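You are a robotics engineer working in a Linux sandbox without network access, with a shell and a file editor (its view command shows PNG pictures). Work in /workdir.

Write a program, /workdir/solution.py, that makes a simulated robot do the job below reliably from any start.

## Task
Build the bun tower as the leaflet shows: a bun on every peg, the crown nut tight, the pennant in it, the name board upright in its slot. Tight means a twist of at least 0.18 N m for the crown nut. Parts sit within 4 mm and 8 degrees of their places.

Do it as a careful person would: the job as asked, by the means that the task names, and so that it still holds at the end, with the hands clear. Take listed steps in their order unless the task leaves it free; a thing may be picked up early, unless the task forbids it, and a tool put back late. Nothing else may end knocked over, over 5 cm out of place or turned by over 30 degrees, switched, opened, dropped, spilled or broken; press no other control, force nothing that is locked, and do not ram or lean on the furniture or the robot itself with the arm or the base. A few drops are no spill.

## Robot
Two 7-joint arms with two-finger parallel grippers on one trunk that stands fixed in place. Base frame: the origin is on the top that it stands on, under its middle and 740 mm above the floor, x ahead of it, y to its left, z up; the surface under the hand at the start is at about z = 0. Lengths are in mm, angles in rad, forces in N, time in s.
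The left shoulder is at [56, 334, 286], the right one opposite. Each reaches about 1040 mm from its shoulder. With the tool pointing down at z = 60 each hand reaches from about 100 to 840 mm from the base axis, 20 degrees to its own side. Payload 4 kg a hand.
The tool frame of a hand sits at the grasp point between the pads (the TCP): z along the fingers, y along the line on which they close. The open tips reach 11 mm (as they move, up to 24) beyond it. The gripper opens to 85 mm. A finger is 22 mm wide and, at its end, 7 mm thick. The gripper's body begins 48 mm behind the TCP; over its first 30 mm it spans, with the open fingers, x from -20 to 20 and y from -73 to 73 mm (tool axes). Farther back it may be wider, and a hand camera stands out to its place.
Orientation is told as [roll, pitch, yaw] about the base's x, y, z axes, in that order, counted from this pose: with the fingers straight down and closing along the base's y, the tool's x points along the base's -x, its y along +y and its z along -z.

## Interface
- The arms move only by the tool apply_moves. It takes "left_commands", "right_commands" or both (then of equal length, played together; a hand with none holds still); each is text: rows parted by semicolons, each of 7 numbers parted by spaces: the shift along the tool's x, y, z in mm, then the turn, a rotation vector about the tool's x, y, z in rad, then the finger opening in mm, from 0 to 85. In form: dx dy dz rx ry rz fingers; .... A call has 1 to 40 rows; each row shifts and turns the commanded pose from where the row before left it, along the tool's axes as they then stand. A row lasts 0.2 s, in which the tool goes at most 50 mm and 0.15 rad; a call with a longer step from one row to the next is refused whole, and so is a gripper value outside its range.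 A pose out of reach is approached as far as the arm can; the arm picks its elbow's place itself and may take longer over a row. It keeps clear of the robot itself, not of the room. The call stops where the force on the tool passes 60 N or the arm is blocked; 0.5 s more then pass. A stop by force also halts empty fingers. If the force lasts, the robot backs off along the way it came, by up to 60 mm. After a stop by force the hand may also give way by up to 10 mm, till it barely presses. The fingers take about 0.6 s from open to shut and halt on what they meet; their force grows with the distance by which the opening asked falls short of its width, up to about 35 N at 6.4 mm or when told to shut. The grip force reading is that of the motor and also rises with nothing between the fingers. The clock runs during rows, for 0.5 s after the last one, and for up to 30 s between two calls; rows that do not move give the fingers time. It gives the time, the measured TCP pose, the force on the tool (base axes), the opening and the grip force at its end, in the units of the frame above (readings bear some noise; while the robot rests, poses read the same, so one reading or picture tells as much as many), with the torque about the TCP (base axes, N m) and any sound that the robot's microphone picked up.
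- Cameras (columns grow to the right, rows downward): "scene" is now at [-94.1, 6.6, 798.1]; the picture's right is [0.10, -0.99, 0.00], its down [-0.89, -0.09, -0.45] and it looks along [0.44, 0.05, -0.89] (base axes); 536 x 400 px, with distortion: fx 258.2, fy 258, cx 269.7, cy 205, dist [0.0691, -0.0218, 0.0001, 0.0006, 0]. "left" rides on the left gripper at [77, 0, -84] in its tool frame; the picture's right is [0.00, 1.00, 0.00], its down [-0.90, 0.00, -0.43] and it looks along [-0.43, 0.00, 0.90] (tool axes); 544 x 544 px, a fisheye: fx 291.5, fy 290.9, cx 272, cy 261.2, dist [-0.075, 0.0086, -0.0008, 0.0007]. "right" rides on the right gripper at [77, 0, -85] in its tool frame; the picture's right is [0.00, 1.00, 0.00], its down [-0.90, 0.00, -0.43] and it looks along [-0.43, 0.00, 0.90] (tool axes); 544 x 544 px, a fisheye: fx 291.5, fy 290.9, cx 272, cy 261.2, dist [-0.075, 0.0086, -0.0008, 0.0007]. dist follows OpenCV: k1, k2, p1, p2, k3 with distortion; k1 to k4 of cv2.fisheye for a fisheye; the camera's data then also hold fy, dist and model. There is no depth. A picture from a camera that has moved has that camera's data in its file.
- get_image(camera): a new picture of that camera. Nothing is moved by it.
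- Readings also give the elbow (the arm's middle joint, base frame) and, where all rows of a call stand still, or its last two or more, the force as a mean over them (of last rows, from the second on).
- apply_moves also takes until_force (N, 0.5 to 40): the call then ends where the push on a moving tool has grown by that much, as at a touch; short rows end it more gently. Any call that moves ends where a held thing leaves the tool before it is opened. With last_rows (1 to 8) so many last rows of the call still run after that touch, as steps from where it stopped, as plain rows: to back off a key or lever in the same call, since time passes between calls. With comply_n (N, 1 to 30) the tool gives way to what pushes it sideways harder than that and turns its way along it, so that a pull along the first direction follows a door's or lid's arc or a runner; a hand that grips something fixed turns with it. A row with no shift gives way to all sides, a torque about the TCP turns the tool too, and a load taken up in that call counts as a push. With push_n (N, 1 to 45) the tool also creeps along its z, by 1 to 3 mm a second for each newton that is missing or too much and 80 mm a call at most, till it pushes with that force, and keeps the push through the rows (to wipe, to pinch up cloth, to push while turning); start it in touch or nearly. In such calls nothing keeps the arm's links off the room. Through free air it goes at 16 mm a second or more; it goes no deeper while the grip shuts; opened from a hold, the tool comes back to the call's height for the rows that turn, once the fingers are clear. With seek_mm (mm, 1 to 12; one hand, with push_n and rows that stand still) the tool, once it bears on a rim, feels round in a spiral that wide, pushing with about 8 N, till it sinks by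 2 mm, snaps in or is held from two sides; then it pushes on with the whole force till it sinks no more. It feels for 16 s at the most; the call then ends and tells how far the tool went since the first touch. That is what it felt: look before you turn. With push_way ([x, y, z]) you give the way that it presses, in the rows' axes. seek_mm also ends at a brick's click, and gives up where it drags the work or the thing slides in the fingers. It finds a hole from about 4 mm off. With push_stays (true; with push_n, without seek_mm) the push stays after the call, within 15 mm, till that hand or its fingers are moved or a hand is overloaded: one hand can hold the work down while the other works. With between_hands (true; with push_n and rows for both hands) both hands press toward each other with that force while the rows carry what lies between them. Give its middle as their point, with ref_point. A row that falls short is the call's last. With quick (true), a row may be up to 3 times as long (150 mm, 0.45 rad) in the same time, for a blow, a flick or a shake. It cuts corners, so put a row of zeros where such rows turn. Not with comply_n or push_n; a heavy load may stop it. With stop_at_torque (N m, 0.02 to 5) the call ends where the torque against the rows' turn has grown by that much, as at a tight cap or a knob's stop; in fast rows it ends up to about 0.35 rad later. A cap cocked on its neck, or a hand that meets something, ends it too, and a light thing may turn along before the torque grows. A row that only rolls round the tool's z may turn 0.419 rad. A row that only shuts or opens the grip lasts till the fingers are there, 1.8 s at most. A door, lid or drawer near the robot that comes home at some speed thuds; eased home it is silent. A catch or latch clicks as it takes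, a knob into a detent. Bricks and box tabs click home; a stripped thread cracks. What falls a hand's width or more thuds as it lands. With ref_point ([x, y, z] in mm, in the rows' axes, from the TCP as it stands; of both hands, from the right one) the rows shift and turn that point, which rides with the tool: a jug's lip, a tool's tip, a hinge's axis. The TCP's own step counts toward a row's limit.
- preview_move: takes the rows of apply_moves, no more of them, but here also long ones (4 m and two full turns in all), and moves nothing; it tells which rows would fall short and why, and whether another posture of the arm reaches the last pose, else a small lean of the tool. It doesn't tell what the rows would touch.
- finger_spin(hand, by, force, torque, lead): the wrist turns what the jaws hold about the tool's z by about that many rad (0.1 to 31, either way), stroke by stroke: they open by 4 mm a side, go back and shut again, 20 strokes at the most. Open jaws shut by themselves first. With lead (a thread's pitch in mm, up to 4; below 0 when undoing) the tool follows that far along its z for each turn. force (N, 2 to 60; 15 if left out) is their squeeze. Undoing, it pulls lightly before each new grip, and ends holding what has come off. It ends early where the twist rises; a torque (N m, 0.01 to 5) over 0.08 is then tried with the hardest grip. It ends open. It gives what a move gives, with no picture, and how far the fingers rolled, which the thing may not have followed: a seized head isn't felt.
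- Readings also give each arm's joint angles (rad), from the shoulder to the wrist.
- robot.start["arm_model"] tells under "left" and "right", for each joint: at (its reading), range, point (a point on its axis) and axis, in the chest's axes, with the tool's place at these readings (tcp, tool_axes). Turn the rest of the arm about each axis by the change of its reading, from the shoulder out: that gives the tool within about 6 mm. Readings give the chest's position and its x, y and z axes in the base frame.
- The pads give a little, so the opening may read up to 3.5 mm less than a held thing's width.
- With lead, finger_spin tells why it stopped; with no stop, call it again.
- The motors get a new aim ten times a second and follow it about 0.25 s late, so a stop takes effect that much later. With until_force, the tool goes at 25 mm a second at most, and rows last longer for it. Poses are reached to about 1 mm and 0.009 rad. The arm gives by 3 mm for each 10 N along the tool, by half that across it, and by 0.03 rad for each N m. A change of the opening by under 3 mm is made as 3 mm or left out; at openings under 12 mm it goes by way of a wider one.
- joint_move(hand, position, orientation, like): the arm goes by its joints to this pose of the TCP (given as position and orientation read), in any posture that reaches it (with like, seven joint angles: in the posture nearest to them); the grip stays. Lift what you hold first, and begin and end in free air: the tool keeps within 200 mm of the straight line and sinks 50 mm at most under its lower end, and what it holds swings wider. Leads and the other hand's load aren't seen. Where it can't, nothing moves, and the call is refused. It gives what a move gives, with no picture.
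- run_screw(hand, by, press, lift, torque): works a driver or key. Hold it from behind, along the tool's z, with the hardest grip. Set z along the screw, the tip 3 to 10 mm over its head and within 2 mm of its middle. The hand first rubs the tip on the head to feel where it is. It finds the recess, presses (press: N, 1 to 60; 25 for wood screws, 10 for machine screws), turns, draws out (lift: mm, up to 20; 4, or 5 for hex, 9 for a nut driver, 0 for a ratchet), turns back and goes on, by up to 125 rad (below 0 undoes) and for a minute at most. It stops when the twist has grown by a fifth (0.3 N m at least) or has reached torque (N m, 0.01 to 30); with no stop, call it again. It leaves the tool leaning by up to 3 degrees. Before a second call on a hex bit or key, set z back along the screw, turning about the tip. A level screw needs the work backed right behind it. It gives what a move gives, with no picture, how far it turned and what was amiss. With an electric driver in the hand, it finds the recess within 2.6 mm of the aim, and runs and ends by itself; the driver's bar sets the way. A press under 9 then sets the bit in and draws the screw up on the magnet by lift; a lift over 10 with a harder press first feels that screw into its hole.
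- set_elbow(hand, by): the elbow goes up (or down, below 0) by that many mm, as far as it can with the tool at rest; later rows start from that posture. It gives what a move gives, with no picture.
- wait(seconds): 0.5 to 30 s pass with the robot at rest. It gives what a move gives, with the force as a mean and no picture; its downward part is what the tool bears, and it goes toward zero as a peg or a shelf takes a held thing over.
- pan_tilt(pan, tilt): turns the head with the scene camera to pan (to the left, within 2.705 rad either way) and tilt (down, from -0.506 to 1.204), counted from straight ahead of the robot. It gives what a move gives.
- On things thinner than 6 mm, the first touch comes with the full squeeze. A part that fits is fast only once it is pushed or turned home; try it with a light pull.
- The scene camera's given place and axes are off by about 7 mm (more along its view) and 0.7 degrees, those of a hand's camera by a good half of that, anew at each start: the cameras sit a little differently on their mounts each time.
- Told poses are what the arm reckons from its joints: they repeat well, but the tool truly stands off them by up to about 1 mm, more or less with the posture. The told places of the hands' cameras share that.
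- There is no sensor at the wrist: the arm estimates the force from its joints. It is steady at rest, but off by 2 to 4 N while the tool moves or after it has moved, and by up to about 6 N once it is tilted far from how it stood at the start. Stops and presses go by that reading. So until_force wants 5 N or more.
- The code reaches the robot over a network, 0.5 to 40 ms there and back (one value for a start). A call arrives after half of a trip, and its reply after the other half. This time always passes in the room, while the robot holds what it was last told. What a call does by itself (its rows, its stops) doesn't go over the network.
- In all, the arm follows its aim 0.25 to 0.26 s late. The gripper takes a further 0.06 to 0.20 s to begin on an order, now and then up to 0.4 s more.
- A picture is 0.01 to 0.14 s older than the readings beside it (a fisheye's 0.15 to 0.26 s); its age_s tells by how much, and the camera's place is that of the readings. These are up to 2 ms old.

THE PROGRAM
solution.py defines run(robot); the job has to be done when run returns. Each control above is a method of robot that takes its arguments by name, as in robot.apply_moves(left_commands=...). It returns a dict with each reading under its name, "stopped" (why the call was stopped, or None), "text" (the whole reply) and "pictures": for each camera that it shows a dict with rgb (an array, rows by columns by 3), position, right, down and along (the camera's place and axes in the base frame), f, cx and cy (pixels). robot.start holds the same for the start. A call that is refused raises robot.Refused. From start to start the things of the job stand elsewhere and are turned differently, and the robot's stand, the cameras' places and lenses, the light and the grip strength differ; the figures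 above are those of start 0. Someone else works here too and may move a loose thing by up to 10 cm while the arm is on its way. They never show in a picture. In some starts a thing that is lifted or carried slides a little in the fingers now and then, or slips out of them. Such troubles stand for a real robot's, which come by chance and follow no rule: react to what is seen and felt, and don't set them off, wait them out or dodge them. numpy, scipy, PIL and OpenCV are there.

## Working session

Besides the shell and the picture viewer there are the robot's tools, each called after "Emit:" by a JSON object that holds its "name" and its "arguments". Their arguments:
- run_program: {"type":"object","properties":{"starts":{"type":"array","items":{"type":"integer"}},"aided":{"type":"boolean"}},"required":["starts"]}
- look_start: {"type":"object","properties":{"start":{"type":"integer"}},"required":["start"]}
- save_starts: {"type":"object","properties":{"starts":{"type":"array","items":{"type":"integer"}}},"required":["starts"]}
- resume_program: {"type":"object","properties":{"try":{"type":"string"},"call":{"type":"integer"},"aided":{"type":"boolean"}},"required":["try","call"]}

Start 0 reads:
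t: 0.0
left_position: [456.9, 294.6, 332.7]
left_orientation: [0.0, -0.002, 0.002]
left_force: [0.0, 0.0, 0.0]
left_moment: [0.0, 0.0, 0.0]
left_finger_gap: 85.1
left_finger_force: 0.0
left_joint angles: [-0.731, 0.464, -1.262, 1.508, 0.443, 1.489, 2.606]
left_elbow: [190.2, 459.9, 665.1]
right_position: [371.4, -58.6, 311.3]
right_orientation: [0.0, 0.0, 0.0]
right_force: [0.0, 0.0, 0.0]
right_moment: [0.0, 0.0, 0.0]
right_finger_gap: 85.1
right_finger_force: 0.1
right_joint angles: [0.569, 0.265, -0.19, 1.539, 0.051, 1.342, 2.377]
right_elbow: [154.9, -276.1, 692.0]
chest position: [0.0, 0.1, 285.7]
chest axes: [[1.0, 0.0003, 0.0], [-0.0003, 1.0, 0.0], [0.0, 0.0, 1.0]]
head pan, tilt: [0.101, 1.108]
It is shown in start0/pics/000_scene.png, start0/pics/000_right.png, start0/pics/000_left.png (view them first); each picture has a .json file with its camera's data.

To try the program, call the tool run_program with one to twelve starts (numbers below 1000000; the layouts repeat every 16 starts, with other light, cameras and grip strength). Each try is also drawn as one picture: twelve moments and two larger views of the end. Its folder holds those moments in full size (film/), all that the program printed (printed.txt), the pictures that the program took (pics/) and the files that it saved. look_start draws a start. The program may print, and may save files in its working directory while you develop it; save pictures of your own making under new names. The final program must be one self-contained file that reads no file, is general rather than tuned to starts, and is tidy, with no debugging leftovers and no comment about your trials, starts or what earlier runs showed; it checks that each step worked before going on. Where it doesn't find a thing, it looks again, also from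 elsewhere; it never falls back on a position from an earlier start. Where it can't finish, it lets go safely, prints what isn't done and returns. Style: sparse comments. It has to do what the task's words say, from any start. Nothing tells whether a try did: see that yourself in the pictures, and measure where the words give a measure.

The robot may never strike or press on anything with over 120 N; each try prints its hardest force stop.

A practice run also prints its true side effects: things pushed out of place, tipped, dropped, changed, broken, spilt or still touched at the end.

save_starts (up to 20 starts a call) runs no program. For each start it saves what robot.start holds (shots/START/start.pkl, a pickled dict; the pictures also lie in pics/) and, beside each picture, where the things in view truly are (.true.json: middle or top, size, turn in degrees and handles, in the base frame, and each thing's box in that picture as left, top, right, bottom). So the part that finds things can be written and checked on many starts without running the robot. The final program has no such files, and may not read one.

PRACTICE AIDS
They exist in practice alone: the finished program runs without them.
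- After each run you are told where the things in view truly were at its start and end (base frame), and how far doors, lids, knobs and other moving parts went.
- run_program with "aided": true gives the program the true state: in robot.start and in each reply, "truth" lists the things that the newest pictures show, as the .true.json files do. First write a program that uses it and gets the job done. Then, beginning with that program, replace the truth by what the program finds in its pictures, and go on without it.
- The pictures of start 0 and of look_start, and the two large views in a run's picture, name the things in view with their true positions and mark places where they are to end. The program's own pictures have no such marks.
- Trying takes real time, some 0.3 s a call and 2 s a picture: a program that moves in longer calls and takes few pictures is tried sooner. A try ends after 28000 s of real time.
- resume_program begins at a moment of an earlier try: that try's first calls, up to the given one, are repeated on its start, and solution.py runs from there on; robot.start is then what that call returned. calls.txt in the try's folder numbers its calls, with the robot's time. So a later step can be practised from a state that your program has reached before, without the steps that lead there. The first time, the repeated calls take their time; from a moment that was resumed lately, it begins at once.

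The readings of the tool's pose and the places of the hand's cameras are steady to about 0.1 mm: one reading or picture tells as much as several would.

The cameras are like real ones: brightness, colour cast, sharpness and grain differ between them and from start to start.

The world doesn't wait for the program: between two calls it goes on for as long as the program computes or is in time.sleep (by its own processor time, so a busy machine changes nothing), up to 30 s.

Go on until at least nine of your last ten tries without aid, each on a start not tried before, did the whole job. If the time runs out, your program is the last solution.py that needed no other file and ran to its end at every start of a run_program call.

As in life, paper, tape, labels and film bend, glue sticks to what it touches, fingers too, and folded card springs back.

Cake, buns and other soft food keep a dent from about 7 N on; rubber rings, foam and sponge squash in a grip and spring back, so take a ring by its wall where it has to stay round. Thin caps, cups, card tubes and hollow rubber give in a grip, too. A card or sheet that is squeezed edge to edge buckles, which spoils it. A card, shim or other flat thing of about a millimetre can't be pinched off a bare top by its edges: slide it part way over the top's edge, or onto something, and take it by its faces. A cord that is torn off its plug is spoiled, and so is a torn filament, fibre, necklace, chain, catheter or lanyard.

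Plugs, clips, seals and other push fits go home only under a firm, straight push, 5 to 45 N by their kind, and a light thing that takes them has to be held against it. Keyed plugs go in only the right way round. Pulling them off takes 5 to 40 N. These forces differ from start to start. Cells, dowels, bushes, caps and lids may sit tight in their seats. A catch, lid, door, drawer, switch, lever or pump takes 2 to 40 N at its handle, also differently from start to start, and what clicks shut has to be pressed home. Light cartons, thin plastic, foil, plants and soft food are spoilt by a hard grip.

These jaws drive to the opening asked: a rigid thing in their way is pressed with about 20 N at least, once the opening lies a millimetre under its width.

```bash
cd /workdir; ls -laR . | head -50; cat start0/pics/*.json; nproc; python3 -V; python3 -c "import cv2, scipy, numpy; print(cv2.__version__, scipy.__version__, numpy.__version__)"
```

```text
.:
total 16
drwxr-xr-x  4 agent agent 4096 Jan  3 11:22 .
drwxr-xr-x 22 root  root  4096 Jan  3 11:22 ..
drwxr-xr-x  2 agent agent 4096 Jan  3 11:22 pics
drwxr-xr-x  3 agent agent 4096 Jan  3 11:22 start0

./pics:
total 8
drwxr-xr-x 2 agent agent 4096 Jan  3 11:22 .
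drwxr-xr-x 4 agent agent 4096 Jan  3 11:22 ..

./start0:
total 12
drwxr-xr-x 3 agent agent 4096 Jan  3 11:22 .
drwxr-xr-x 4 agent agent 4096 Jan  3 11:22 ..
drwxr-xr-x 2 agent agent 4096 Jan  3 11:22 pics

./start0/pics:
total 1284
drwxr-xr-x 2 agent agent   4096 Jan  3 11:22 .
drwxr-xr-x 3 agent agent   4096 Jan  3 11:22 ..
-rw-r--r-- 1 agent agent    267 Jan  1  1970 000_left.json
-rw-r--r-- 1 agent agent 473773 Jan  1  1970 000_left.png
-rw-r--r-- 1 agent agent    265 Jan  1  1970 000_right.json
-rw-r--r-- 1 agent agent 469881 Jan  1  1970 000_right.png
-rw-r--r-- 1 agent agent    271 Jan  1  1970 000_scene.json
-rw-r--r-- 1 agent agent 347181 Jan  1  1970 000_scene.png
{"position": [379.5, 295.7, 415.7], "right": [-0.001, 1.0, -0.0009], "down": [0.902, 0.0013, 0.4319], "along": [0.4319, -0.0003, -0.902], "f": 291.5, "cx": 272.0, "cy": 261.2, "fy": 290.9, "dist": [-0.075, 0.0086, -0.0008, 0.0007], "model": "fisheye", "age_s": 0.212}{"position": [294.1, -60.8, 397.3], "right": [-0.0001, 1.0, 0.0004], "down": [0.9029, 0.0, 0.4299], "along": [0.4299, 0.0004, -0.9029], "f": 291.5, "cx": 272.0, "cy": 261.2, "fy": 290.9, "dist": [-0.075, 0.0086, -0.0008, 0.0007], "model": "fisheye", "age_s": 0.204}{"position": [-94.1, 6.6, 798.1], "right": [0.1011, -0.9949, 0.0], "down": [-0.8901, -0.0904, -0.4468], "along": [0.4445, 0.0452, -0.8947], "f": 258.2, "cx": 269.7, "cy": 205.0, "fy": 258.0, "dist": [0.0691, -0.0218, 0.0001, 0.0006, 0], "model": "radial", "age_s": 0.105}2
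Python 3.13.15
4.12.0 1.16.1 2.3.5
```

View /workdir/start0/pics/000_scene.png

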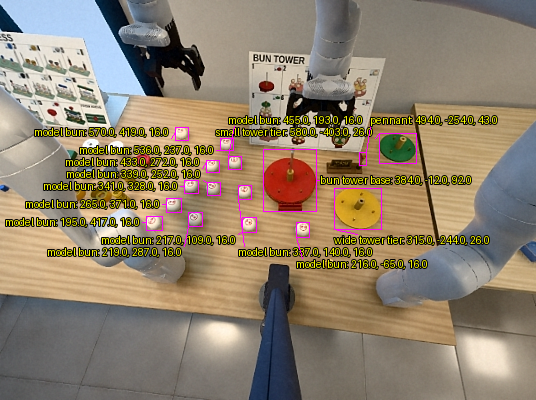

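View /workdir/start0/pics/000_right.png

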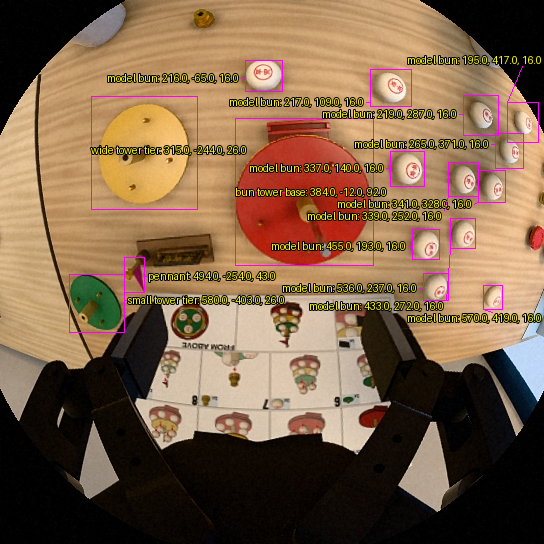

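View /workdir/start0/pics/000_left.png

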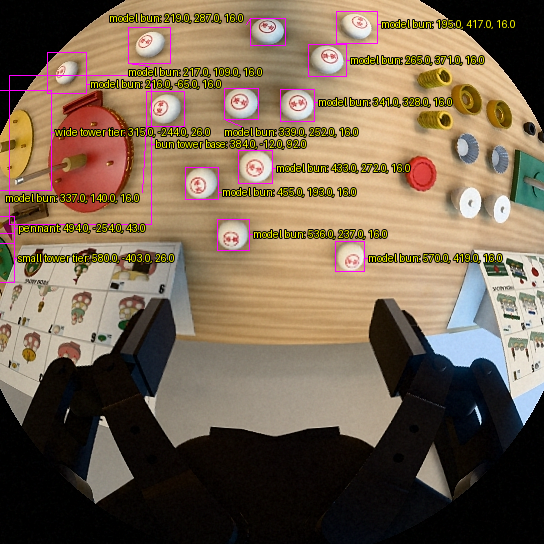

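Emit:
{"name": "save_starts", "arguments": {"starts": [0,1,2,3,4,5,6,7,8,9,10,11,12,13,14,15]}}

```text
shots/0: start.pkl, pics/000_scene.true.json, pics/000_right.true.json, pics/000_left.true.json
shots/1: start.pkl, pics/000_scene.true.json, pics/000_right.true.json, pics/000_left.true.json
shots/2: start.pkl, pics/000_scene.true.json, pics/000_right.true.json, pics/000_left.true.json
shots/3: start.pkl, pics/000_scene.true.json, pics/000_right.true.json, pics/000_left.true.json
shots/4: start.pkl, pics/000_scene.true.json, pics/000_right.true.json, pics/000_left.true.json
shots/5: start.pkl, pics/000_scene.true.json, pics/000_right.true.json, pics/000_left.true.json
shots/6: start.pkl, pics/000_scene.true.json, pics/000_right.true.json, pics/000_left.true.json
shots/7: start.pkl, pics/000_scene.true.json, pics/000_right.true.json, pics/000_left.true.json
shots/8: start.pkl, pics/000_scene.true.json, pics/000_right.true.json, pics/000_left.true.json
shots/9: start.pkl, pics/000_scene.true.json, pics/000_right.true.json, pics/000_left.true.json
shots/10: start.pkl, pics/000_scene.true.json, pics/000_right.true.json, pics/000_left.true.json
shots/11: start.pkl, pics/000_scene.true.json, pics/000_right.true.json, pics/000_left.true.json
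shots/12: start.pkl, pics/000_scene.true.json, pics/000_right.true.json, pics/000_left.true.json
shots/13: start.pkl, pics/000_scene.true.json, pics/000_right.true.json, pics/000_left.true.json
shots/14: start.pkl, pics/000_scene.true.json, pics/000_right.true.json, pics/000_left.true.json
shots/15: start.pkl, pics/000_scene.true.json, pics/000_right.true.json, pics/000_left.true.json
```

Emit:
{"name": "look_start", "arguments": {"start": 1}}

```text
t: 0.0
left_position: [444.1, 119.0, 275.8]
left_orientation: [0.0, 0.0, 0.0]
left_force: [0.0, 0.0, 0.0]
left_moment: [0.0, 0.0, 0.0]
left_finger_gap: 85.1
left_finger_force: 0.2
left_joint angles: [0.096, 0.4, -0.585, 1.534, 0.225, 1.276, 2.431]
left_elbow: [220.1, 320.9, 675.0]
right_position: [429.6, -333.0, 244.5]
right_orientation: [0.0, -0.002, -0.002]
right_force: [0.0, 0.0, 0.0]
right_moment: [0.0, 0.0, 0.0]
right_finger_gap: 85.1
right_finger_force: 0.0
right_joint angles: [-0.929, 0.639, -1.464, 1.801, 0.658, 1.321, 2.443]
right_elbow: [197.8, -532.9, 627.1]
chest position: [0.0, -0.1, 285.8]
chest axes: [[1.0, -0.0004, 0.0], [0.0004, 1.0, 0.0], [0.0, 0.0, 1.0]]
head pan, tilt: [-0.194, 1.058]
pictures: runs/002_start1/pics/000_scene.png, runs/002_start1/pics/000_right.png, runs/002_start1/pics/000_left.png
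```

```bash
cd /workdir; ls -R shots/0; cat shots/0/pics/000_scene.true.json; echo; python3 -c "
import pickle
d=pickle.load(open('shots/0/start.pkl','rb'))
for k,v in d.items():
    if k=='pictures':
        for c,p in v.items(): print(c,{a:(b.shape if a=='rgb' else b) for a,b in p.items()})
    else: print(k,repr(v))
"
```

```text
shots/0:
pics
start.pkl

shots/0/pics:
000_left.json
000_left.png
000_left.true.json
000_right.json
000_right.png
000_right.true.json
000_scene.json
000_scene.png
000_scene.true.json
{"time_s": 0.0, "things": [{"name": "bun tower base", "centre": [384.0, -12.0, 92.0], "size": [184.0, 205.0, 184.0], "yaw": -85.0, "tilt": 0, "foot_top_z": [0.0, 184.0], "box": [263, 149, 316, 211]}, {"name": "wide tower tier", "centre": [315.0, -244.0, 26.0], "size": [152.0, 152.0, 52.0], "yaw": -62.0, "tilt": 0, "foot_top_z": [0.0, 52.0], "box": [334, 188, 381, 229]}, {"name": "small tower tier", "centre": [580.0, -403.0, 26.0], "size": [128.0, 128.0, 52.0], "yaw": 44.0, "tilt": 0, "foot_top_z": [0.0, 52.0], "box": [379, 133, 416, 163]}, {"name": "model bun", "centre": [341.0, 328.0, 16.0], "size": [46.0, 44.0, 31.0], "yaw": -162.0, "tilt": 0, "foot_top_z": [0.0, 31.0], "box": [184, 180, 198, 193]}, {"name": "model bun", "centre": [217.0, 109.0, 16.0], "size": [46.0, 44.0, 31.0], "yaw": -27.0, "tilt": 0, "foot_top_z": [0.0, 31.0], "box": [242, 217, 256, 232]}, {"name": "model bun", "centre": [265.0, 371.0, 16.0], "size": [46.0, 44.0, 31.0], "yaw": -176.0, "tilt": 0, "foot_top_z": [0.0, 31.0], "box": [166, 198, 181, 212]}, {"name": "model bun", "centre": [337.0, 140.0, 16.0], "size": [46.0, 44.0, 31.0], "yaw": 77.0, "tilt": 0, "foot_top_z": [0.0, 31.0], "box": [238, 185, 251, 199]}, {"name": "model bun", "centre": [195.0, 417.0, 16.0], "size": [46.0, 44.0, 31.0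], "yaw": 80.0, "tilt": 0, "foot_top_z": [0.0, 31.0], "box": [146, 216, 162, 230]}, {"name": "model bun", "centre": [455.0, 193.0, 16.0], "size": [46.0, 44.0, 31.0], "yaw": -79.0, "tilt": 0, "foot_top_z": [0.0, 31.0], "box": [228, 156, 241, 169]}, {"name": "model bun", "centre": [339.0, 252.0, 16.0], "size": [46.0, 44.0, 31.0], "yaw": -21.0, "tilt": 0, "foot_top_z": [0.0, 31.0], "box": [207, 182, 220, 195]}, {"name": "model bun", "centre": [219.0, 287.0, 16.0], "size": [46.0, 44.0, 31.0], "yaw": -28.0, "tilt": 0, "foot_top_z": [0.0, 31.0], "box": [188, 212, 202, 226]}, {"name": "model bun", "centre": [216.0, -65.0, 16.0], "size": [46.0, 44.0, 31.0], "yaw": 177.0, "tilt": 0, "foot_top_z": [0.0, 31.0], "box": [296, 222, 309, 237]}, {"name": "model bun", "centre": [433.0, 272.0, 16.0], "size": [46.0, 44.0, 31.0], "yaw": -22.0, "tilt": 0, "foot_top_z": [0.0, 31.0], "box": [206, 160, 219, 172]}, {"name": "model bun", "centre": [570.0, 419.0, 16.0], "size": [46.0, 44.0, 31.0], "yaw": 172.0, "tilt": 0, "foot_top_z": [0.0, 31.0], "box": [175, 127, 188, 140]}, {"name": "model bun", "centre": [536.0, 237.0, 16.0], "size": [46.0, 44.0, 31.0], "yaw": -3.0, "tilt": 0, "foot_top_z": [0.0, 31.0], "box": [220, 138, 233, 150]}, {"name": "pennant", "centre": [494.0, -254.0, 43.0], "size": [52.0, 13.0, 71.0], "yaw": 4.0, "tilt": 1, "foot_top_z": [7.0, 79.0], "box": [359, 152, 366, 165]}]}
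stopped None
text 't: 0.0\nleft_position: [456.9, 294.6, 332.7]\nleft_orientation: [0.0, -0.002, 0.002]\nleft_force: [0.0, 0.0, 0.0]\nleft_moment: [0.0, 0.0, 0.0]\nleft_finger_gap: 85.1\nleft_finger_force: 0.0\nleft_joint angles: [-0.731, 0.464, -1.262, 1.508, 0.443, 1.489, 2.606]\nleft_elbow: [190.2, 459.9, 665.1]\nright_position: [371.4, -58.6, 311.3]\nright_orientation: [0.0, 0.0, 0.0]\nright_force: [0.0, 0.0, 0.0]\nright_moment: [0.0, 0.0, 0.0]\nright_finger_gap: 85.1\nright_finger_force: 0.1\nright_joint angles: [0.569, 0.265, -0.19, 1.539, 0.051, 1.342, 2.377]\nright_elbow: [154.9, -276.1, 692.0]\nchest position: [0.0, 0.1, 285.7]\nchest axes: [[1.0, 0.0003, 0.0], [-0.0003, 1.0, 0.0], [0.0, 0.0, 1.0]]\nhead pan, tilt: [0.101, 1.108]'
t 0.0
left_position [456.9, 294.6, 332.7]
left_orientation [0.0, -0.002, 0.002]
left_force [0.0, 0.0, 0.0]
left_moment [0.0, 0.0, 0.0]
left_finger_gap 85.1
left_finger_force 0.0
left_joint angles [-0.731, 0.464, -1.262, 1.508, 0.443, 1.489, 2.606]
left_elbow [190.2, 459.9, 665.1]
right_position [371.4, -58.6, 311.3]
right_orientation [0.0, 0.0, 0.0]
right_force [0.0, 0.0, 0.0]
right_moment [0.0, 0.0, 0.0]
right_finger_gap 85.1
right_finger_force 0.1
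right_joint angles [0.569, 0.265, -0.19, 1.539, 0.051, 1.342, 2.377]
right_elbow [154.9, -276.1, 692.0]
chest position [0.0, 0.1, 285.7]
chest axes [[1.0, 0.0003, 0.0], [-0.0003, 1.0, 0.0], [0.0, 0.0, 1.0]]
head pan, tilt [0.101, 1.108]
scene {'position': array([-94.1,   6.6, 798.1]), 'right': array([ 0.1011, -0.9949,  0.    ]), 'down': array([-0.8901, -0.0904, -0.4468]), 'along': array([ 0.4445,  0.0452, -0.8947]), 'f': 258.2, 'cx': 269.7, 'cy': 205.0, 'fy': 258.0, 'dist': array([ 0.0691, -0.0218,  0.0001,  0.0006,  0.    ]), 'model': 'radial', 'age_s': 0.105, 'rgb': (400, 536, 3)}
right {'position': array([294.1, -60.8, 397.3]), 'right': array([-1.e-04,  1.e+00,  4.e-04]), 'down': array([0.9029, 0.    , 0.4299]), 'along': array([ 4.299e-01,  4.000e-04, -9.029e-01]), 'f': 291.5, 'cx': 272.0, 'cy': 261.2, 'fy': 290.9, 'dist': array([-0.075 ,  0.0086, -0.0008,  0.0007]), 'model': 'fisheye', 'age_s': 0.204, 'rgb': (544, 544, 3)}
left {'position': array([379.5, 295.7, 415.7]), 'right': array([-1.e-03,  1.e+00, -9.e-04]), 'down': array([0.902 , 0.0013, 0.4319]), 'along': array([ 4.319e-01, -3.000e-04, -9.020e-01]), 'f': 291.5, 'cx': 272.0, 'cy': 261.2, 'fy': 290.9, 'dist': array([-0.075 ,  0.0086, -0.0008,  0.0007]), 'model': 'fisheye', 'age_s': 0.212, 'rgb': (544, 544, 3)}
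arm_model {'left': {'at': [-0.73164, 0.46461, -1.26205, 1.50831, 0.44279, 1.48911, 2.6063], 'range': [[-3.05433, 3.05433], [-2.19911, 2.19911], [-3.05433, 3.05433], [0.03491, 2.53073], [-3.05433, 3.05433], [-2.04204, 2.04204], [-3.05433, 3.05433]], 'point': [[60.0, 330.0, -128.3], [56.4, 334.0, 0.0], [122.3, 401.7, 188.1], [189.7, 459.6, 378.9], [365.7, 348.8, 365.0], [456.5, 294.8, 356.5], [456.7, 294.6, 189.0]], 'axis': [[0.0, 0.0, -1.0], [-0.6681, 0.7441, 0.0], [0.3334, 0.2993, 0.894], [0.4307, 0.7952, -0.4268], [0.8579, -0.5076, -0.08], [0.5092, 0.8606, 0.0003], [0.0014, -0.0005, -1.0]], 'slides': [False, False, False, False, False, False, False], 'tcp': [456.9, 294.5, 47.0], 'tool_axes': [[-1.0, -0.0011, -0.0014], [-0.0011, 1.0, -0.0005], [0.0014, -0.0005, -1.0]]}, 'right': {'at': [0.5695, 0.26599, -0.18937, 1.53921, 0.04992, 1.34129, 2.37801], 'range': [[-3.05433, 3.05433], [-2.19911, 2.19911], [-3.05433, 3.05433], [0.03491, 2.53073], [-3.05433, 3.05433], [-2.04204, 2.04204], [-3.05433, 3.05433]], 'point': [[60.0, -330.0, -128.3], [62.9, -334.5, 0.0], [112.9, -310.1, 203.0], [155.1, -275.6, 406.3], [297.4, -130.6, 359.2], [371.7, -59.1, 335.1], [371.5, -58.8, 167.6]], 'axis': [[0.0, 0.0, 1.0], [-0.5392, 0.8422, 0.0], [-0.2214, -0.1417, -0.9648], [-0.6825, 0.7292, 0.0495], [-0.7032, -0.6736, 0.2276], [-0.6916, 0.7223, 0.001], [0.0008, -0.0007, 1.0]], 'slides': [False, False, False, False, False, False, False], 'tcp': [371.4, -58.7, 25.6], 'tool_axes': [[-1.0, -0.0001, 0.0008], [-0.0001, 1.0, 0.0007], [-0.0008, 0.0007, -1.0]]}}
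```

View /workdir/runs/002_start1/pics/000_scene.png

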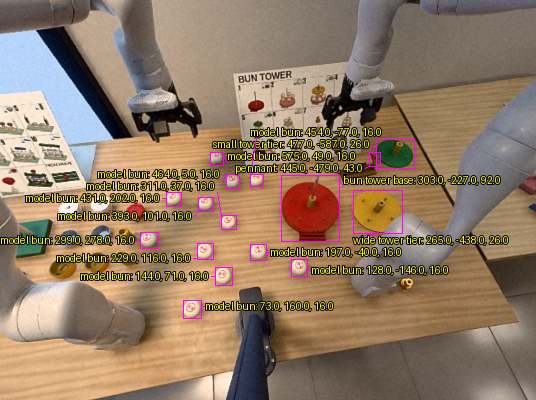

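```bash
cd /workdir; mkdir -p v; cat > t1.py <<'E'
import pickle,json,cv2,numpy as np
for s in range(16):
    d=pickle.load(open(f'shots/{s}/start.pkl','rb'))
    th={}
    for c in ['scene','left','right']:
        for t in json.load(open(f'shots/{s}/pics/000_{c}.true.json'))['things']:
            th[(t['name'],tuple(t['centre']))]=t
    print('start',s,d['left_position'],d['right_position'],d['text'].split('\n')[-1],d['pictures']['scene']['position'],d['chest position'] if 'chest position' in d else d['text'].split('\n')[-3])
    for (n,c),t in sorted(th.items()):
        if n!='model bun': print('   ',n,c,t['size'],t['yaw'],t['tilt'],t['foot_top_z'],{k:v for k,v in t.items() if k not in('name','centre','size','yaw','tilt','foot_top_z','box')})
    print('   buns',[(int(c[0]),int(c[1])) for (n,c) in th if n=='model bun'],len([1 for n,c in th if n=='model bun']))
ims=[cv2.cvtColor(pickle.load(open(f'shots/{s}/start.pkl','rb'))['pictures']['scene']['rgb'],cv2.COLOR_RGB2BGR) for s in range(16)]
for k in range(2):
    q=ims[8*k:8*k+8]+[np.zeros_like(ims[0])]
    cv2.imwrite(f'v/sc{k}.png',np.vstack([np.hstack(q[3*i:3*i+3]) for i in range(3)]))
E
python3 t1.py
```

```text
start 0 [456.9, 294.6, 332.7] [371.4, -58.6, 311.3] head pan, tilt: [0.101, 1.108] [-94.1   6.6 798.1] [0.0, 0.1, 285.7]
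    bun tower base (384.0, -12.0, 92.0) [184.0, 205.0, 184.0] -85.0 0 [0.0, 184.0] {}
    pennant (494.0, -254.0, 43.0) [52.0, 13.0, 71.0] 4.0 1 [7.0, 79.0] {}
    small tower tier (580.0, -403.0, 26.0) [128.0, 128.0, 52.0] 44.0 0 [0.0, 52.0] {}
    wide tower tier (315.0, -244.0, 26.0) [152.0, 152.0, 52.0] -62.0 0 [0.0, 52.0] {}
   buns [(341, 328), (217, 109), (265, 371), (337, 140), (195, 417), (455, 193), (339, 252), (219, 287), (216, -65), (433, 272), (570, 419), (536, 237)] 12
start 1 [444.1, 119.0, 275.8] [429.6, -333.0, 244.5] head pan, tilt: [-0.194, 1.058] [-91.3 -13.4 801.6] [0.0, -0.1, 285.8]
    bun tower base (303.0, -227.0, 92.0) [184.0, 205.0, 184.0] -101.0 0 [0.0, 184.0] {}
    pennant (445.0, -479.0, 43.0) [52.0, 13.0, 71.0] 3.0 1 [7.0, 79.0] {}
    small tower tier (477.0, -587.0, 26.0) [128.0, 128.0, 52.0] 9.0 0 [0.0, 52.0] {}
    wide tower tier (265.0, -438.0, 26.0) [152.0, 152.0, 52.0] -96.0 0 [0.0, 52.0] {}
   buns [(197, -40), (393, 101), (128, -146), (73, 160), (311, 37), (464, 5), (575, 49), (144, 71), (454, -77), (431, 202), (229, 116), (299, 278)] 12
start 2 [428.7, 167.4, 343.0] [423.9, -177.8, 340.4] head pan, tilt: [-0.304, 1.201] [-103.8  -17.6  792.4] [0.1, -0.1, 285.6]
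    bun tower base (317.0, -116.0, 92.0) [184.0, 205.0, 184.0] -88.0 0 [0.0, 184.0] {}
    pennant (500.0, -345.0, 43.0) [52.0, 13.0, 71.0] 10.0 1 [7.0, 79.0] {}
    small tower tier (327.0, -490.0, 26.0) [128.0, 128.0, 52.0] -98.0 0 [0.0, 52.0] {}
    wide tower tier (334.0, -316.0, 26.0) [152.0, 152.0, 52.0] -81.0 0 [0.0, 52.0] {}
   buns [(301, 243), (262, 104), (400, 333), (211, 294), (463, 35), (582, 252), (120, 169), (390, 238), (452, 114), (186, 33), (365, 119), (323, 344)] 12
start 3 [427.5, 171.1, 296.2] [489.7, -236.5, 253.7] head pan, tilt: [-0.161, 1.201] [-101.9   -9.4  792.4] [0.0, 0.0, 285.9]
    bun tower base (195.0, -65.0, 92.0) [184.0, 205.0, 184.0] -84.0 0 [0.0, 184.0] {}
    pennant (437.0, -305.0, 43.0) [52.0, 13.0, 71.0] -3.0 1 [7.0, 79.0] {}
    small tower tier (471.0, -399.0, 26.0) [128.0, 128.0, 52.0] -85.0 0 [0.0, 52.0] {}
    wide tower tier (271.0, -305.0, 26.0) [152.0, 152.0, 52.0] -87.0 0 [0.0, 52.0] {}
   buns [(61, 172), (425, -105), (231, 138), (326, 343), (400, 8), (354, 118), (458, 338), (216, 339), (489, 152), (208, 227), (465, 263), (380, 261)] 12
start 4 [490.7, 233.9, 254.9] [440.0, -133.7, 250.4] head pan, tilt: [-0.236, 0.922] [-82.9 -18.6 811.8] [0.0, 0.0, 285.7]
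    bun tower base (369.0, -50.0, 92.0) [184.0, 205.0, 184.0] -85.0 0 [0.0, 184.0] {}
    pennant (552.0, -278.0, 43.0) [52.0, 13.0, 71.0] 3.0 1 [7.0, 79.0] {}
    small tower tier (552.0, -391.0, 26.0) [128.0, 128.0, 52.0] 27.0 0 [0.0, 52.0] {}
    wide tower tier (249.0, -285.0, 26.0) [152.0, 152.0, 52.0] -22.0 0 [0.0, 52.0] {}
   buns [(406, 220), (328, 301), (271, 390), (310, 207), (164, -48), (168, 53), (455, 128), (498, 245), (319, 104), (186, 175), (631, 280), (166, 256)] 12
start 5 [374.9, -33.8, 261.0] [448.2, -529.4, 292.0] head pan, tilt: [-0.48, 1.105] [-101.   -30.7  798.4] [0.1, 0.1, 285.9]
    bun tower base (335.0, -268.0, 92.0) [184.0, 205.0, 184.0] -85.0 0 [0.0, 184.0] {}
    pennant (354.0, -508.0, 43.0) [52.0, 13.0, 71.0] -26.0 1 [7.0, 79.0] {}
    small tower tier (410.0, -611.0, 26.0) [128.0, 128.0, 52.0] 176.0 0 [0.0, 52.0] {}
    wide tower tier (108.0, -504.0, 26.0) [152.0, 152.0, 52.0] -83.0 0 [0.0, 52.0] {}
   buns [(123, -251), (108, 84), (328, -31), (31, -121), (251, -422), (338, 79), (509, 27), (431, 113), (301, -124), (181, -86), (435, 21), (439, -62)] 12
start 6 [393.2, 237.0, 353.3] [441.0, -131.7, 266.2] head pan, tilt: [-0.003, 1.073] [-9.03e+01 -2.00e-01  7.99e+02] [-0.1, 0.2, 285.8]
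    bun tower base (382.0, -3.0, 92.0) [184.0, 205.0, 184.0] -95.0 0 [0.0, 184.0] {}
    pennant (475.0, -282.0, 43.0) [52.0, 13.0, 71.0] -11.0 1 [7.0, 79.0] {}
    small tower tier (323.0, -404.0, 26.0) [128.0, 128.0, 52.0] 153.0 0 [0.0, 52.0] {}
    wide tower tier (167.0, -204.0, 26.0) [152.0, 152.0, 52.0] -93.0 0 [0.0, 52.0] {}
   buns [(145, -36), (222, 87), (309, 336), (386, 154), (302, -150), (215, 258), (336, 256), (329, 453), (490, 141), (486, 224), (194, 404), (572, 298)] 12
start 7 [485.1, 246.3, 300.5] [433.7, -150.0, 286.6] head pan, tilt: [-0.037, 1.127] [-95.3  -2.3 796.9] [-0.1, 0.1, 285.7]
    bun tower base (293.0, -106.0, 92.0) [184.0, 205.0, 184.0] -78.0 0 [0.0, 184.0] {}
    pennant (523.0, -325.0, 43.0) [52.0, 13.0, 71.0] 3.0 1 [7.0, 79.0] {}
    small tower tier (447.0, -476.0, 26.0) [128.0, 128.0, 52.0] -87.0 0 [0.0, 52.0] {}
    wide tower tier (355.0, -315.0, 26.0) [152.0, 152.0, 52.0] -78.0 0 [0.0, 52.0] {}
   buns [(476, -158), (280, 78), (201, 53), (243, 235), (531, 217), (109, 21), (437, 30), (53, 195), (312, 156), (463, 321), (188, 350), (361, 46)] 12
start 8 [395.1, 235.2, 336.4] [435.7, -145.4, 300.2] head pan, tilt: [-0.108, 1.096] [-93.3  -7.3 799. ] [-0.1, 0.1, 285.7]
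    bun tower base (353.0, -28.0, 92.0) [184.0, 205.0, 184.0] -92.0 0 [0.0, 184.0] {}
    pennant (434.0, -283.0, 43.0) [52.0, 13.0, 71.0] -20.0 1 [7.0, 79.0] {}
    small tower tier (482.0, -415.0, 26.0) [128.0, 128.0, 52.0] 6.0 0 [0.0, 52.0] {}
    wide tower tier (258.0, -252.0, 26.0) [152.0, 152.0, 52.0] -156.0 0 [0.0, 52.0] {}
   buns [(125, -52), (112, 55), (278, 275), (131, 186), (535, 175), (315, 122), (591, 331), (467, 107), (200, 100), (364, 194), (193, 273), (318, 366)] 12
start 9 [452.9, -79.5, 329.2] [356.0, -484.8, 336.4] head pan, tilt: [-0.607, 1.101] [-105.3  -38.   798.5] [0.0, 0.0, 285.7]
    bun tower base (374.0, -291.0, 92.0) [184.0, 205.0, 184.0] -94.0 0 [0.0, 184.0] {}
    pennant (369.0, -533.0, 43.0) [52.0, 13.0, 71.0] -25.0 1 [7.0, 79.0] {}
    small tower tier (464.0, -673.0, 26.0) [128.0, 128.0, 52.0] -155.0 0 [0.0, 52.0] {}
    wide tower tier (83.0, -549.0, 26.0) [152.0, 152.0, 52.0] 47.0 0 [0.0, 52.0] {}
   buns [(174, -164), (305, -106), (120, 128), (211, 116), (348, 180), (343, 33), (434, -60), (215, 194), (580, 41), (126, -44), (213, -71), (494, 87)] 12
start 10 [455.2, 296.3, 263.7] [438.3, -137.4, 271.2] head pan, tilt: [-0.325, 1.028] [-91.7 -22.9 803.6] [-0.1, 0.1, 285.8]
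    bun tower base (368.0, -92.0, 92.0) [184.0, 205.0, 184.0] -84.0 0 [0.0, 184.0] {}
    pennant (515.0, -318.0, 43.0) [52.0, 13.0, 71.0] 39.0 1 [7.0, 79.0] {}
    small tower tier (489.0, -465.0, 26.0) [128.0, 128.0, 52.0] -131.0 0 [0.0, 52.0] {}
    wide tower tier (248.0, -292.0, 26.0) [152.0, 152.0, 52.0] 96.0 0 [0.0, 52.0] {}
   buns [(412, 212), (315, 319), (94, 200), (147, -14), (123, 87), (384, 105), (220, 37), (213, 196), (582, 264), (151, 290), (530, 182), (452, 336)] 12
start 11 [529.7, 335.4, 248.9] [365.1, -89.9, 336.5] head pan, tilt: [-0.086, 1.063] [-90.7  -6.  801.2] [-0.2, -0.3, 285.9]
    bun tower base (365.0, -80.0, 92.0) [184.0, 205.0, 184.0] -96.0 0 [0.0, 184.0] {}
    pennant (447.0, -329.0, 43.0) [52.0, 13.0, 71.0] 0.0 1 [7.0, 79.0] {}
    small tower tier (336.0, -474.0, 26.0) [128.0, 128.0, 52.0] -14.0 0 [0.0, 52.0] {}
    wide tower tier (304.0, -276.0, 26.0) [152.0, 152.0, 52.0] -91.0 0 [0.0, 52.0] {}
   buns [(468, 224), (400, 314), (557, 400), (210, 345), (379, 88), (282, 224), (316, 298), (539, 229), (218, 147), (243, 74), (167, -4), (336, 430)] 12
start 12 [511.4, 363.0, 268.9] [438.3, -139.3, 310.4] head pan, tilt: [-0.126, 1.145] [-97.2  -8.  795.7] [-0.0, -0.1, 285.8]
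    bun tower base (311.0, -61.0, 92.0) [184.0, 205.0, 184.0] -92.0 0 [0.0, 184.0] {}
    pennant (467.0, -318.0, 43.0) [52.0, 13.0, 71.0] -12.0 1 [7.0, 79.0] {}
    small tower tier (396.0, -438.0, 26.0) [128.0, 128.0, 52.0] 144.0 0 [0.0, 52.0] {}
    wide tower tier (295.0, -255.0, 26.0) [152.0, 152.0, 52.0] -91.0 0 [0.0, 52.0] {}
   buns [(188, 117), (329, 307), (529, 259), (60, 241), (302, 116), (247, 210), (422, 183), (159, 332), (463, 22), (491, 194), (497, 393), (89, 125)] 12
start 13 [484.9, 246.1, 335.2] [430.6, -161.1, 307.7] head pan, tilt: [-0.15, 1.051] [-90.3 -10.6 802. ] [-0.1, 0.1, 285.8]
    bun tower base (382.0, -78.0, 92.0) [184.0, 205.0, 184.0] -84.0 0 [0.0, 184.0] {}
    pennant (485.0, -376.0, 43.0) [52.0, 13.0, 71.0] 34.0 1 [7.0, 79.0] {}
    small tower tier (482.0, -526.0, 26.0) [128.0, 128.0, 52.0] -106.0 0 [0.0, 52.0] {}
    wide tower tier (253.0, -343.0, 26.0) [152.0, 152.0, 52.0] 92.0 0 [0.0, 52.0] {}
   buns [(152, -129), (200, 145), (304, 62), (405, 321), (482, 82), (197, 223), (200, 306), (462, 194), (380, 96), (637, 199), (226, 56), (292, 146)] 12
start 14 [400.3, 226.1, 291.1] [446.7, -109.5, 306.2] head pan, tilt: [-0.093, 1.117] [-94.8  -6.  797.5] [0.1, -0.1, 285.9]
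    bun tower base (409.0, -69.0, 92.0) [184.0, 205.0, 184.0] -93.0 0 [0.0, 184.0] {}
    pennant (464.0, -314.0, 43.0) [52.0, 13.0, 71.0] -6.0 1 [7.0, 79.0] {}
    small tower tier (463.0, -420.0, 26.0) [128.0, 128.0, 52.0] 93.0 0 [0.0, 52.0] {}
    wide tower tier (315.0, -270.0, 26.0) [152.0, 152.0, 52.0] -87.0 0 [0.0, 52.0] {}
   buns [(282, 80), (37, 153), (188, -138), (363, 285), (156, 166), (453, 164), (234, 214), (209, 343), (351, 178), (610, 261), (527, 282), (513, 367)] 12
start 15 [543.7, -1.9, 302.0] [433.5, -553.2, 244.4] head pan, tilt: [-0.777, 1.098] [-112.3  -46.9  798.8] [-0.1, 0.1, 285.8]
    bun tower base (273.0, -572.0, 92.0) [184.0, 205.0, 184.0] -90.0 0 [0.0, 184.0] {}
    pennant (290.0, -807.0, 43.0) [52.0, 13.0, 71.0] 16.0 1 [7.0, 79.0] {}
    small tower tier (291.0, -926.0, 26.0) [128.0, 128.0, 52.0] -16.0 0 [0.0, 52.0] {}
    wide tower tier (43.0, -778.0, 26.0) [152.0, 152.0, 52.0] 4.0 0 [0.0, 52.0] {}
   buns [(36, -579), (5, -156), (443, -318), (456, -200), (164, -404), (307, -389), (205, -264), (170, -177), (236, -83), (341, -122), (4, -498), (315, -310)] 12
```

View /workdir/v/sc0.png

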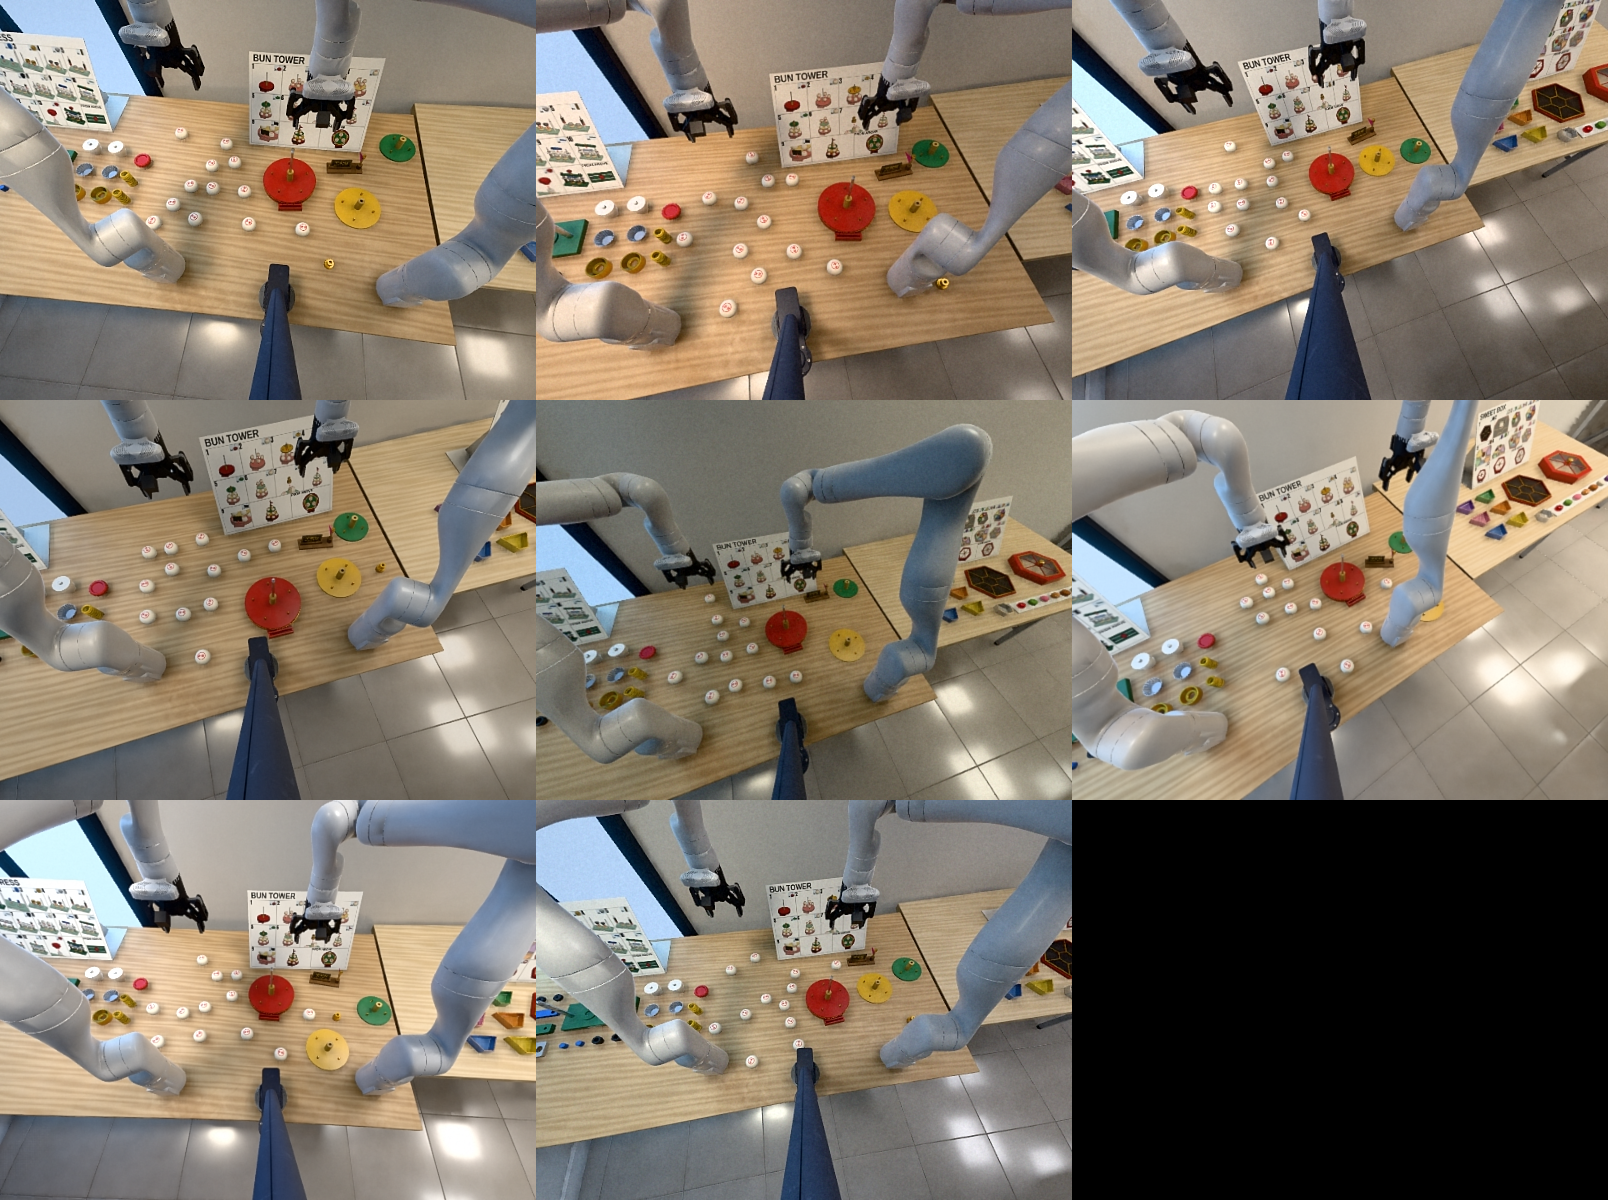

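View /workdir/v/sc1.png

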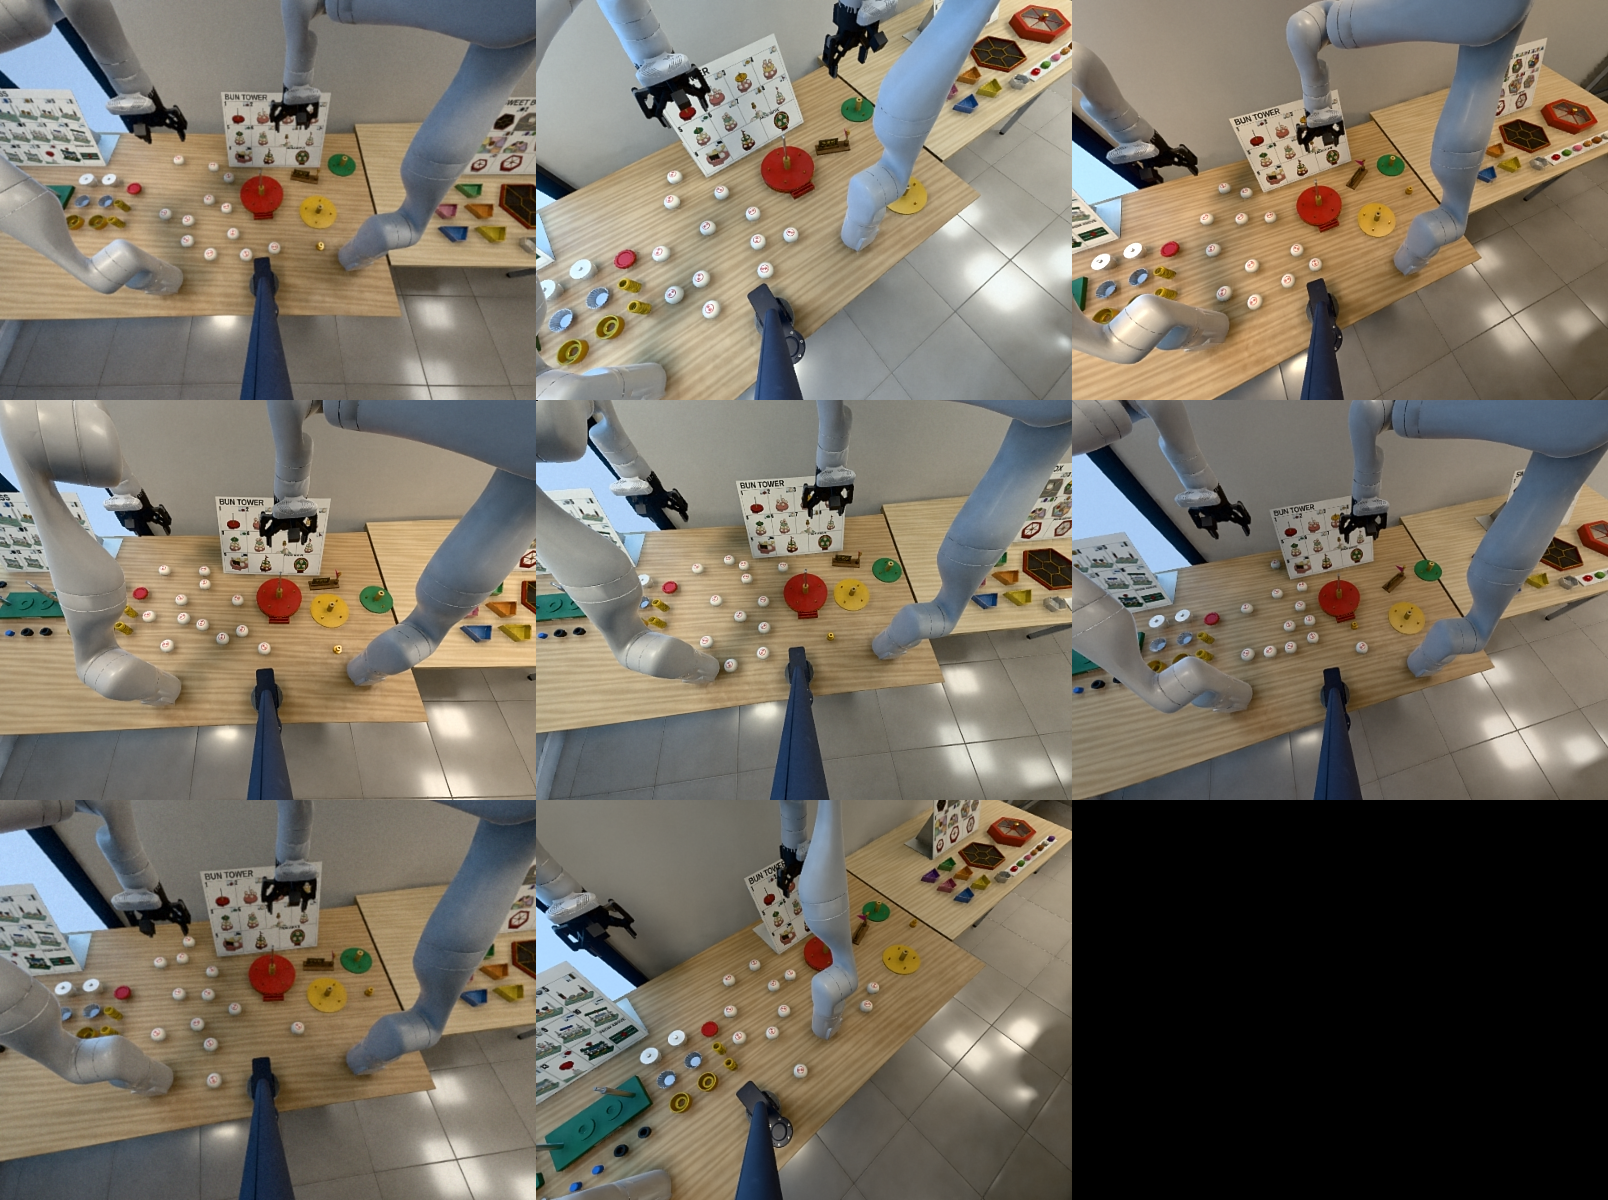

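```bash
cd /workdir; cat > base0.py <<'E'
import time
import numpy as np, cv2
from scipy.spatial.transform import Rotation as Rot
R0=np.diag([-1.,1.,-1.])
def ori(r): return Rot.from_euler('xyz',r).as_matrix()@R0
def rpy(R): return Rot.from_matrix(R@R0).as_euler('xyz')
class Bot:
    def __init__(s,robot):
        s.r=robot; s.last=robot.start
        s.gap={h:85 for h in('left','right')}
    def pose(s,h): return np.array(s.last[h+'_position']),ori(s.last[h+'_orientation'])
    def rows(s,h,p,R,gap=None,step=40,turn=.13):
        p0,Ra=s.pose(h)
        gap=s.gap[h] if gap is None else gap
        s.gap[h]=gap
        rv=Rot.from_matrix(Ra.T@R).as_rotvec()
        n=int(max(1,np.ceil(np.linalg.norm(p-p0)/step),np.ceil(np.linalg.norm(rv)/turn)))
        out=[];Rc=Ra
        for i in range(n):
            d=Rc.T@(p-p0)/n
            out.append(' '.join(f'{v:.4f}' for v in [*d,*(rv/n),gap]))
            Rc=Rc@Rot.from_rotvec(rv/n).as_matrix()
        return out
    def go(s,h,p,R,gap=None,step=40,turn=.13,**k):
        rows=s.rows(h,np.array(p,float),R,gap,step,turn)
        for i in range(0,len(rows),40):
            t=time.time()
            s.last=s.r.apply_moves(**{h+'_commands':';'.join(rows[i:i+40])},**k)
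        print(h,'go',np.round(p,1),np.round(rpy(R),3),'->',s.last[h+'_position'],s.last[h+'_orientation'],s.last[h+'_force'],s.last[h+'_finger_gap'],s.last['stopped'],'t',s.last['t'],round(time.time()-t,2),list(s.last.get('pictures',{})))
        return s.last
E
cat base0.py > solution.py; cat >> solution.py <<'E'
def run(robot):
    b=Bot(robot)
    print(robot.start.get('truth'))
    h='right'
    b.go(h,[420,-130,330],ori([0,-0.5,0])); print(b.last['text']); print(b.last.keys())
    r=robot.get_image(camera=h); print(r['text'], r.keys())
    b.go(h,[520,-130,260],ori([0,-0.6,0])); robot.get_image(camera=h)
    b.go(h,[560,-30,240],ori([0,-0.6,0])); robot.get_image(camera=h)
    b.go(h,[560,-130,240],ori([0,-0.6,0])); robot.get_image(camera=h)
    b.go(h,[560,-230,240],ori([0,-0.6,0])); robot.get_image(camera=h)
    b.go(h,[400,-12,240],ori([0,0,0])); robot.get_image(camera=h)
    b.go(h,[340,-244,160],ori([0,0,0])); robot.get_image(camera=h)
    b.go(h,[500,-220,130],ori([0,0,0])); robot.get_image(camera=h)
    print(robot.preview_move(right_commands='0 0 -10 0 0 0 85'))
E
```

```text
(no output)
```

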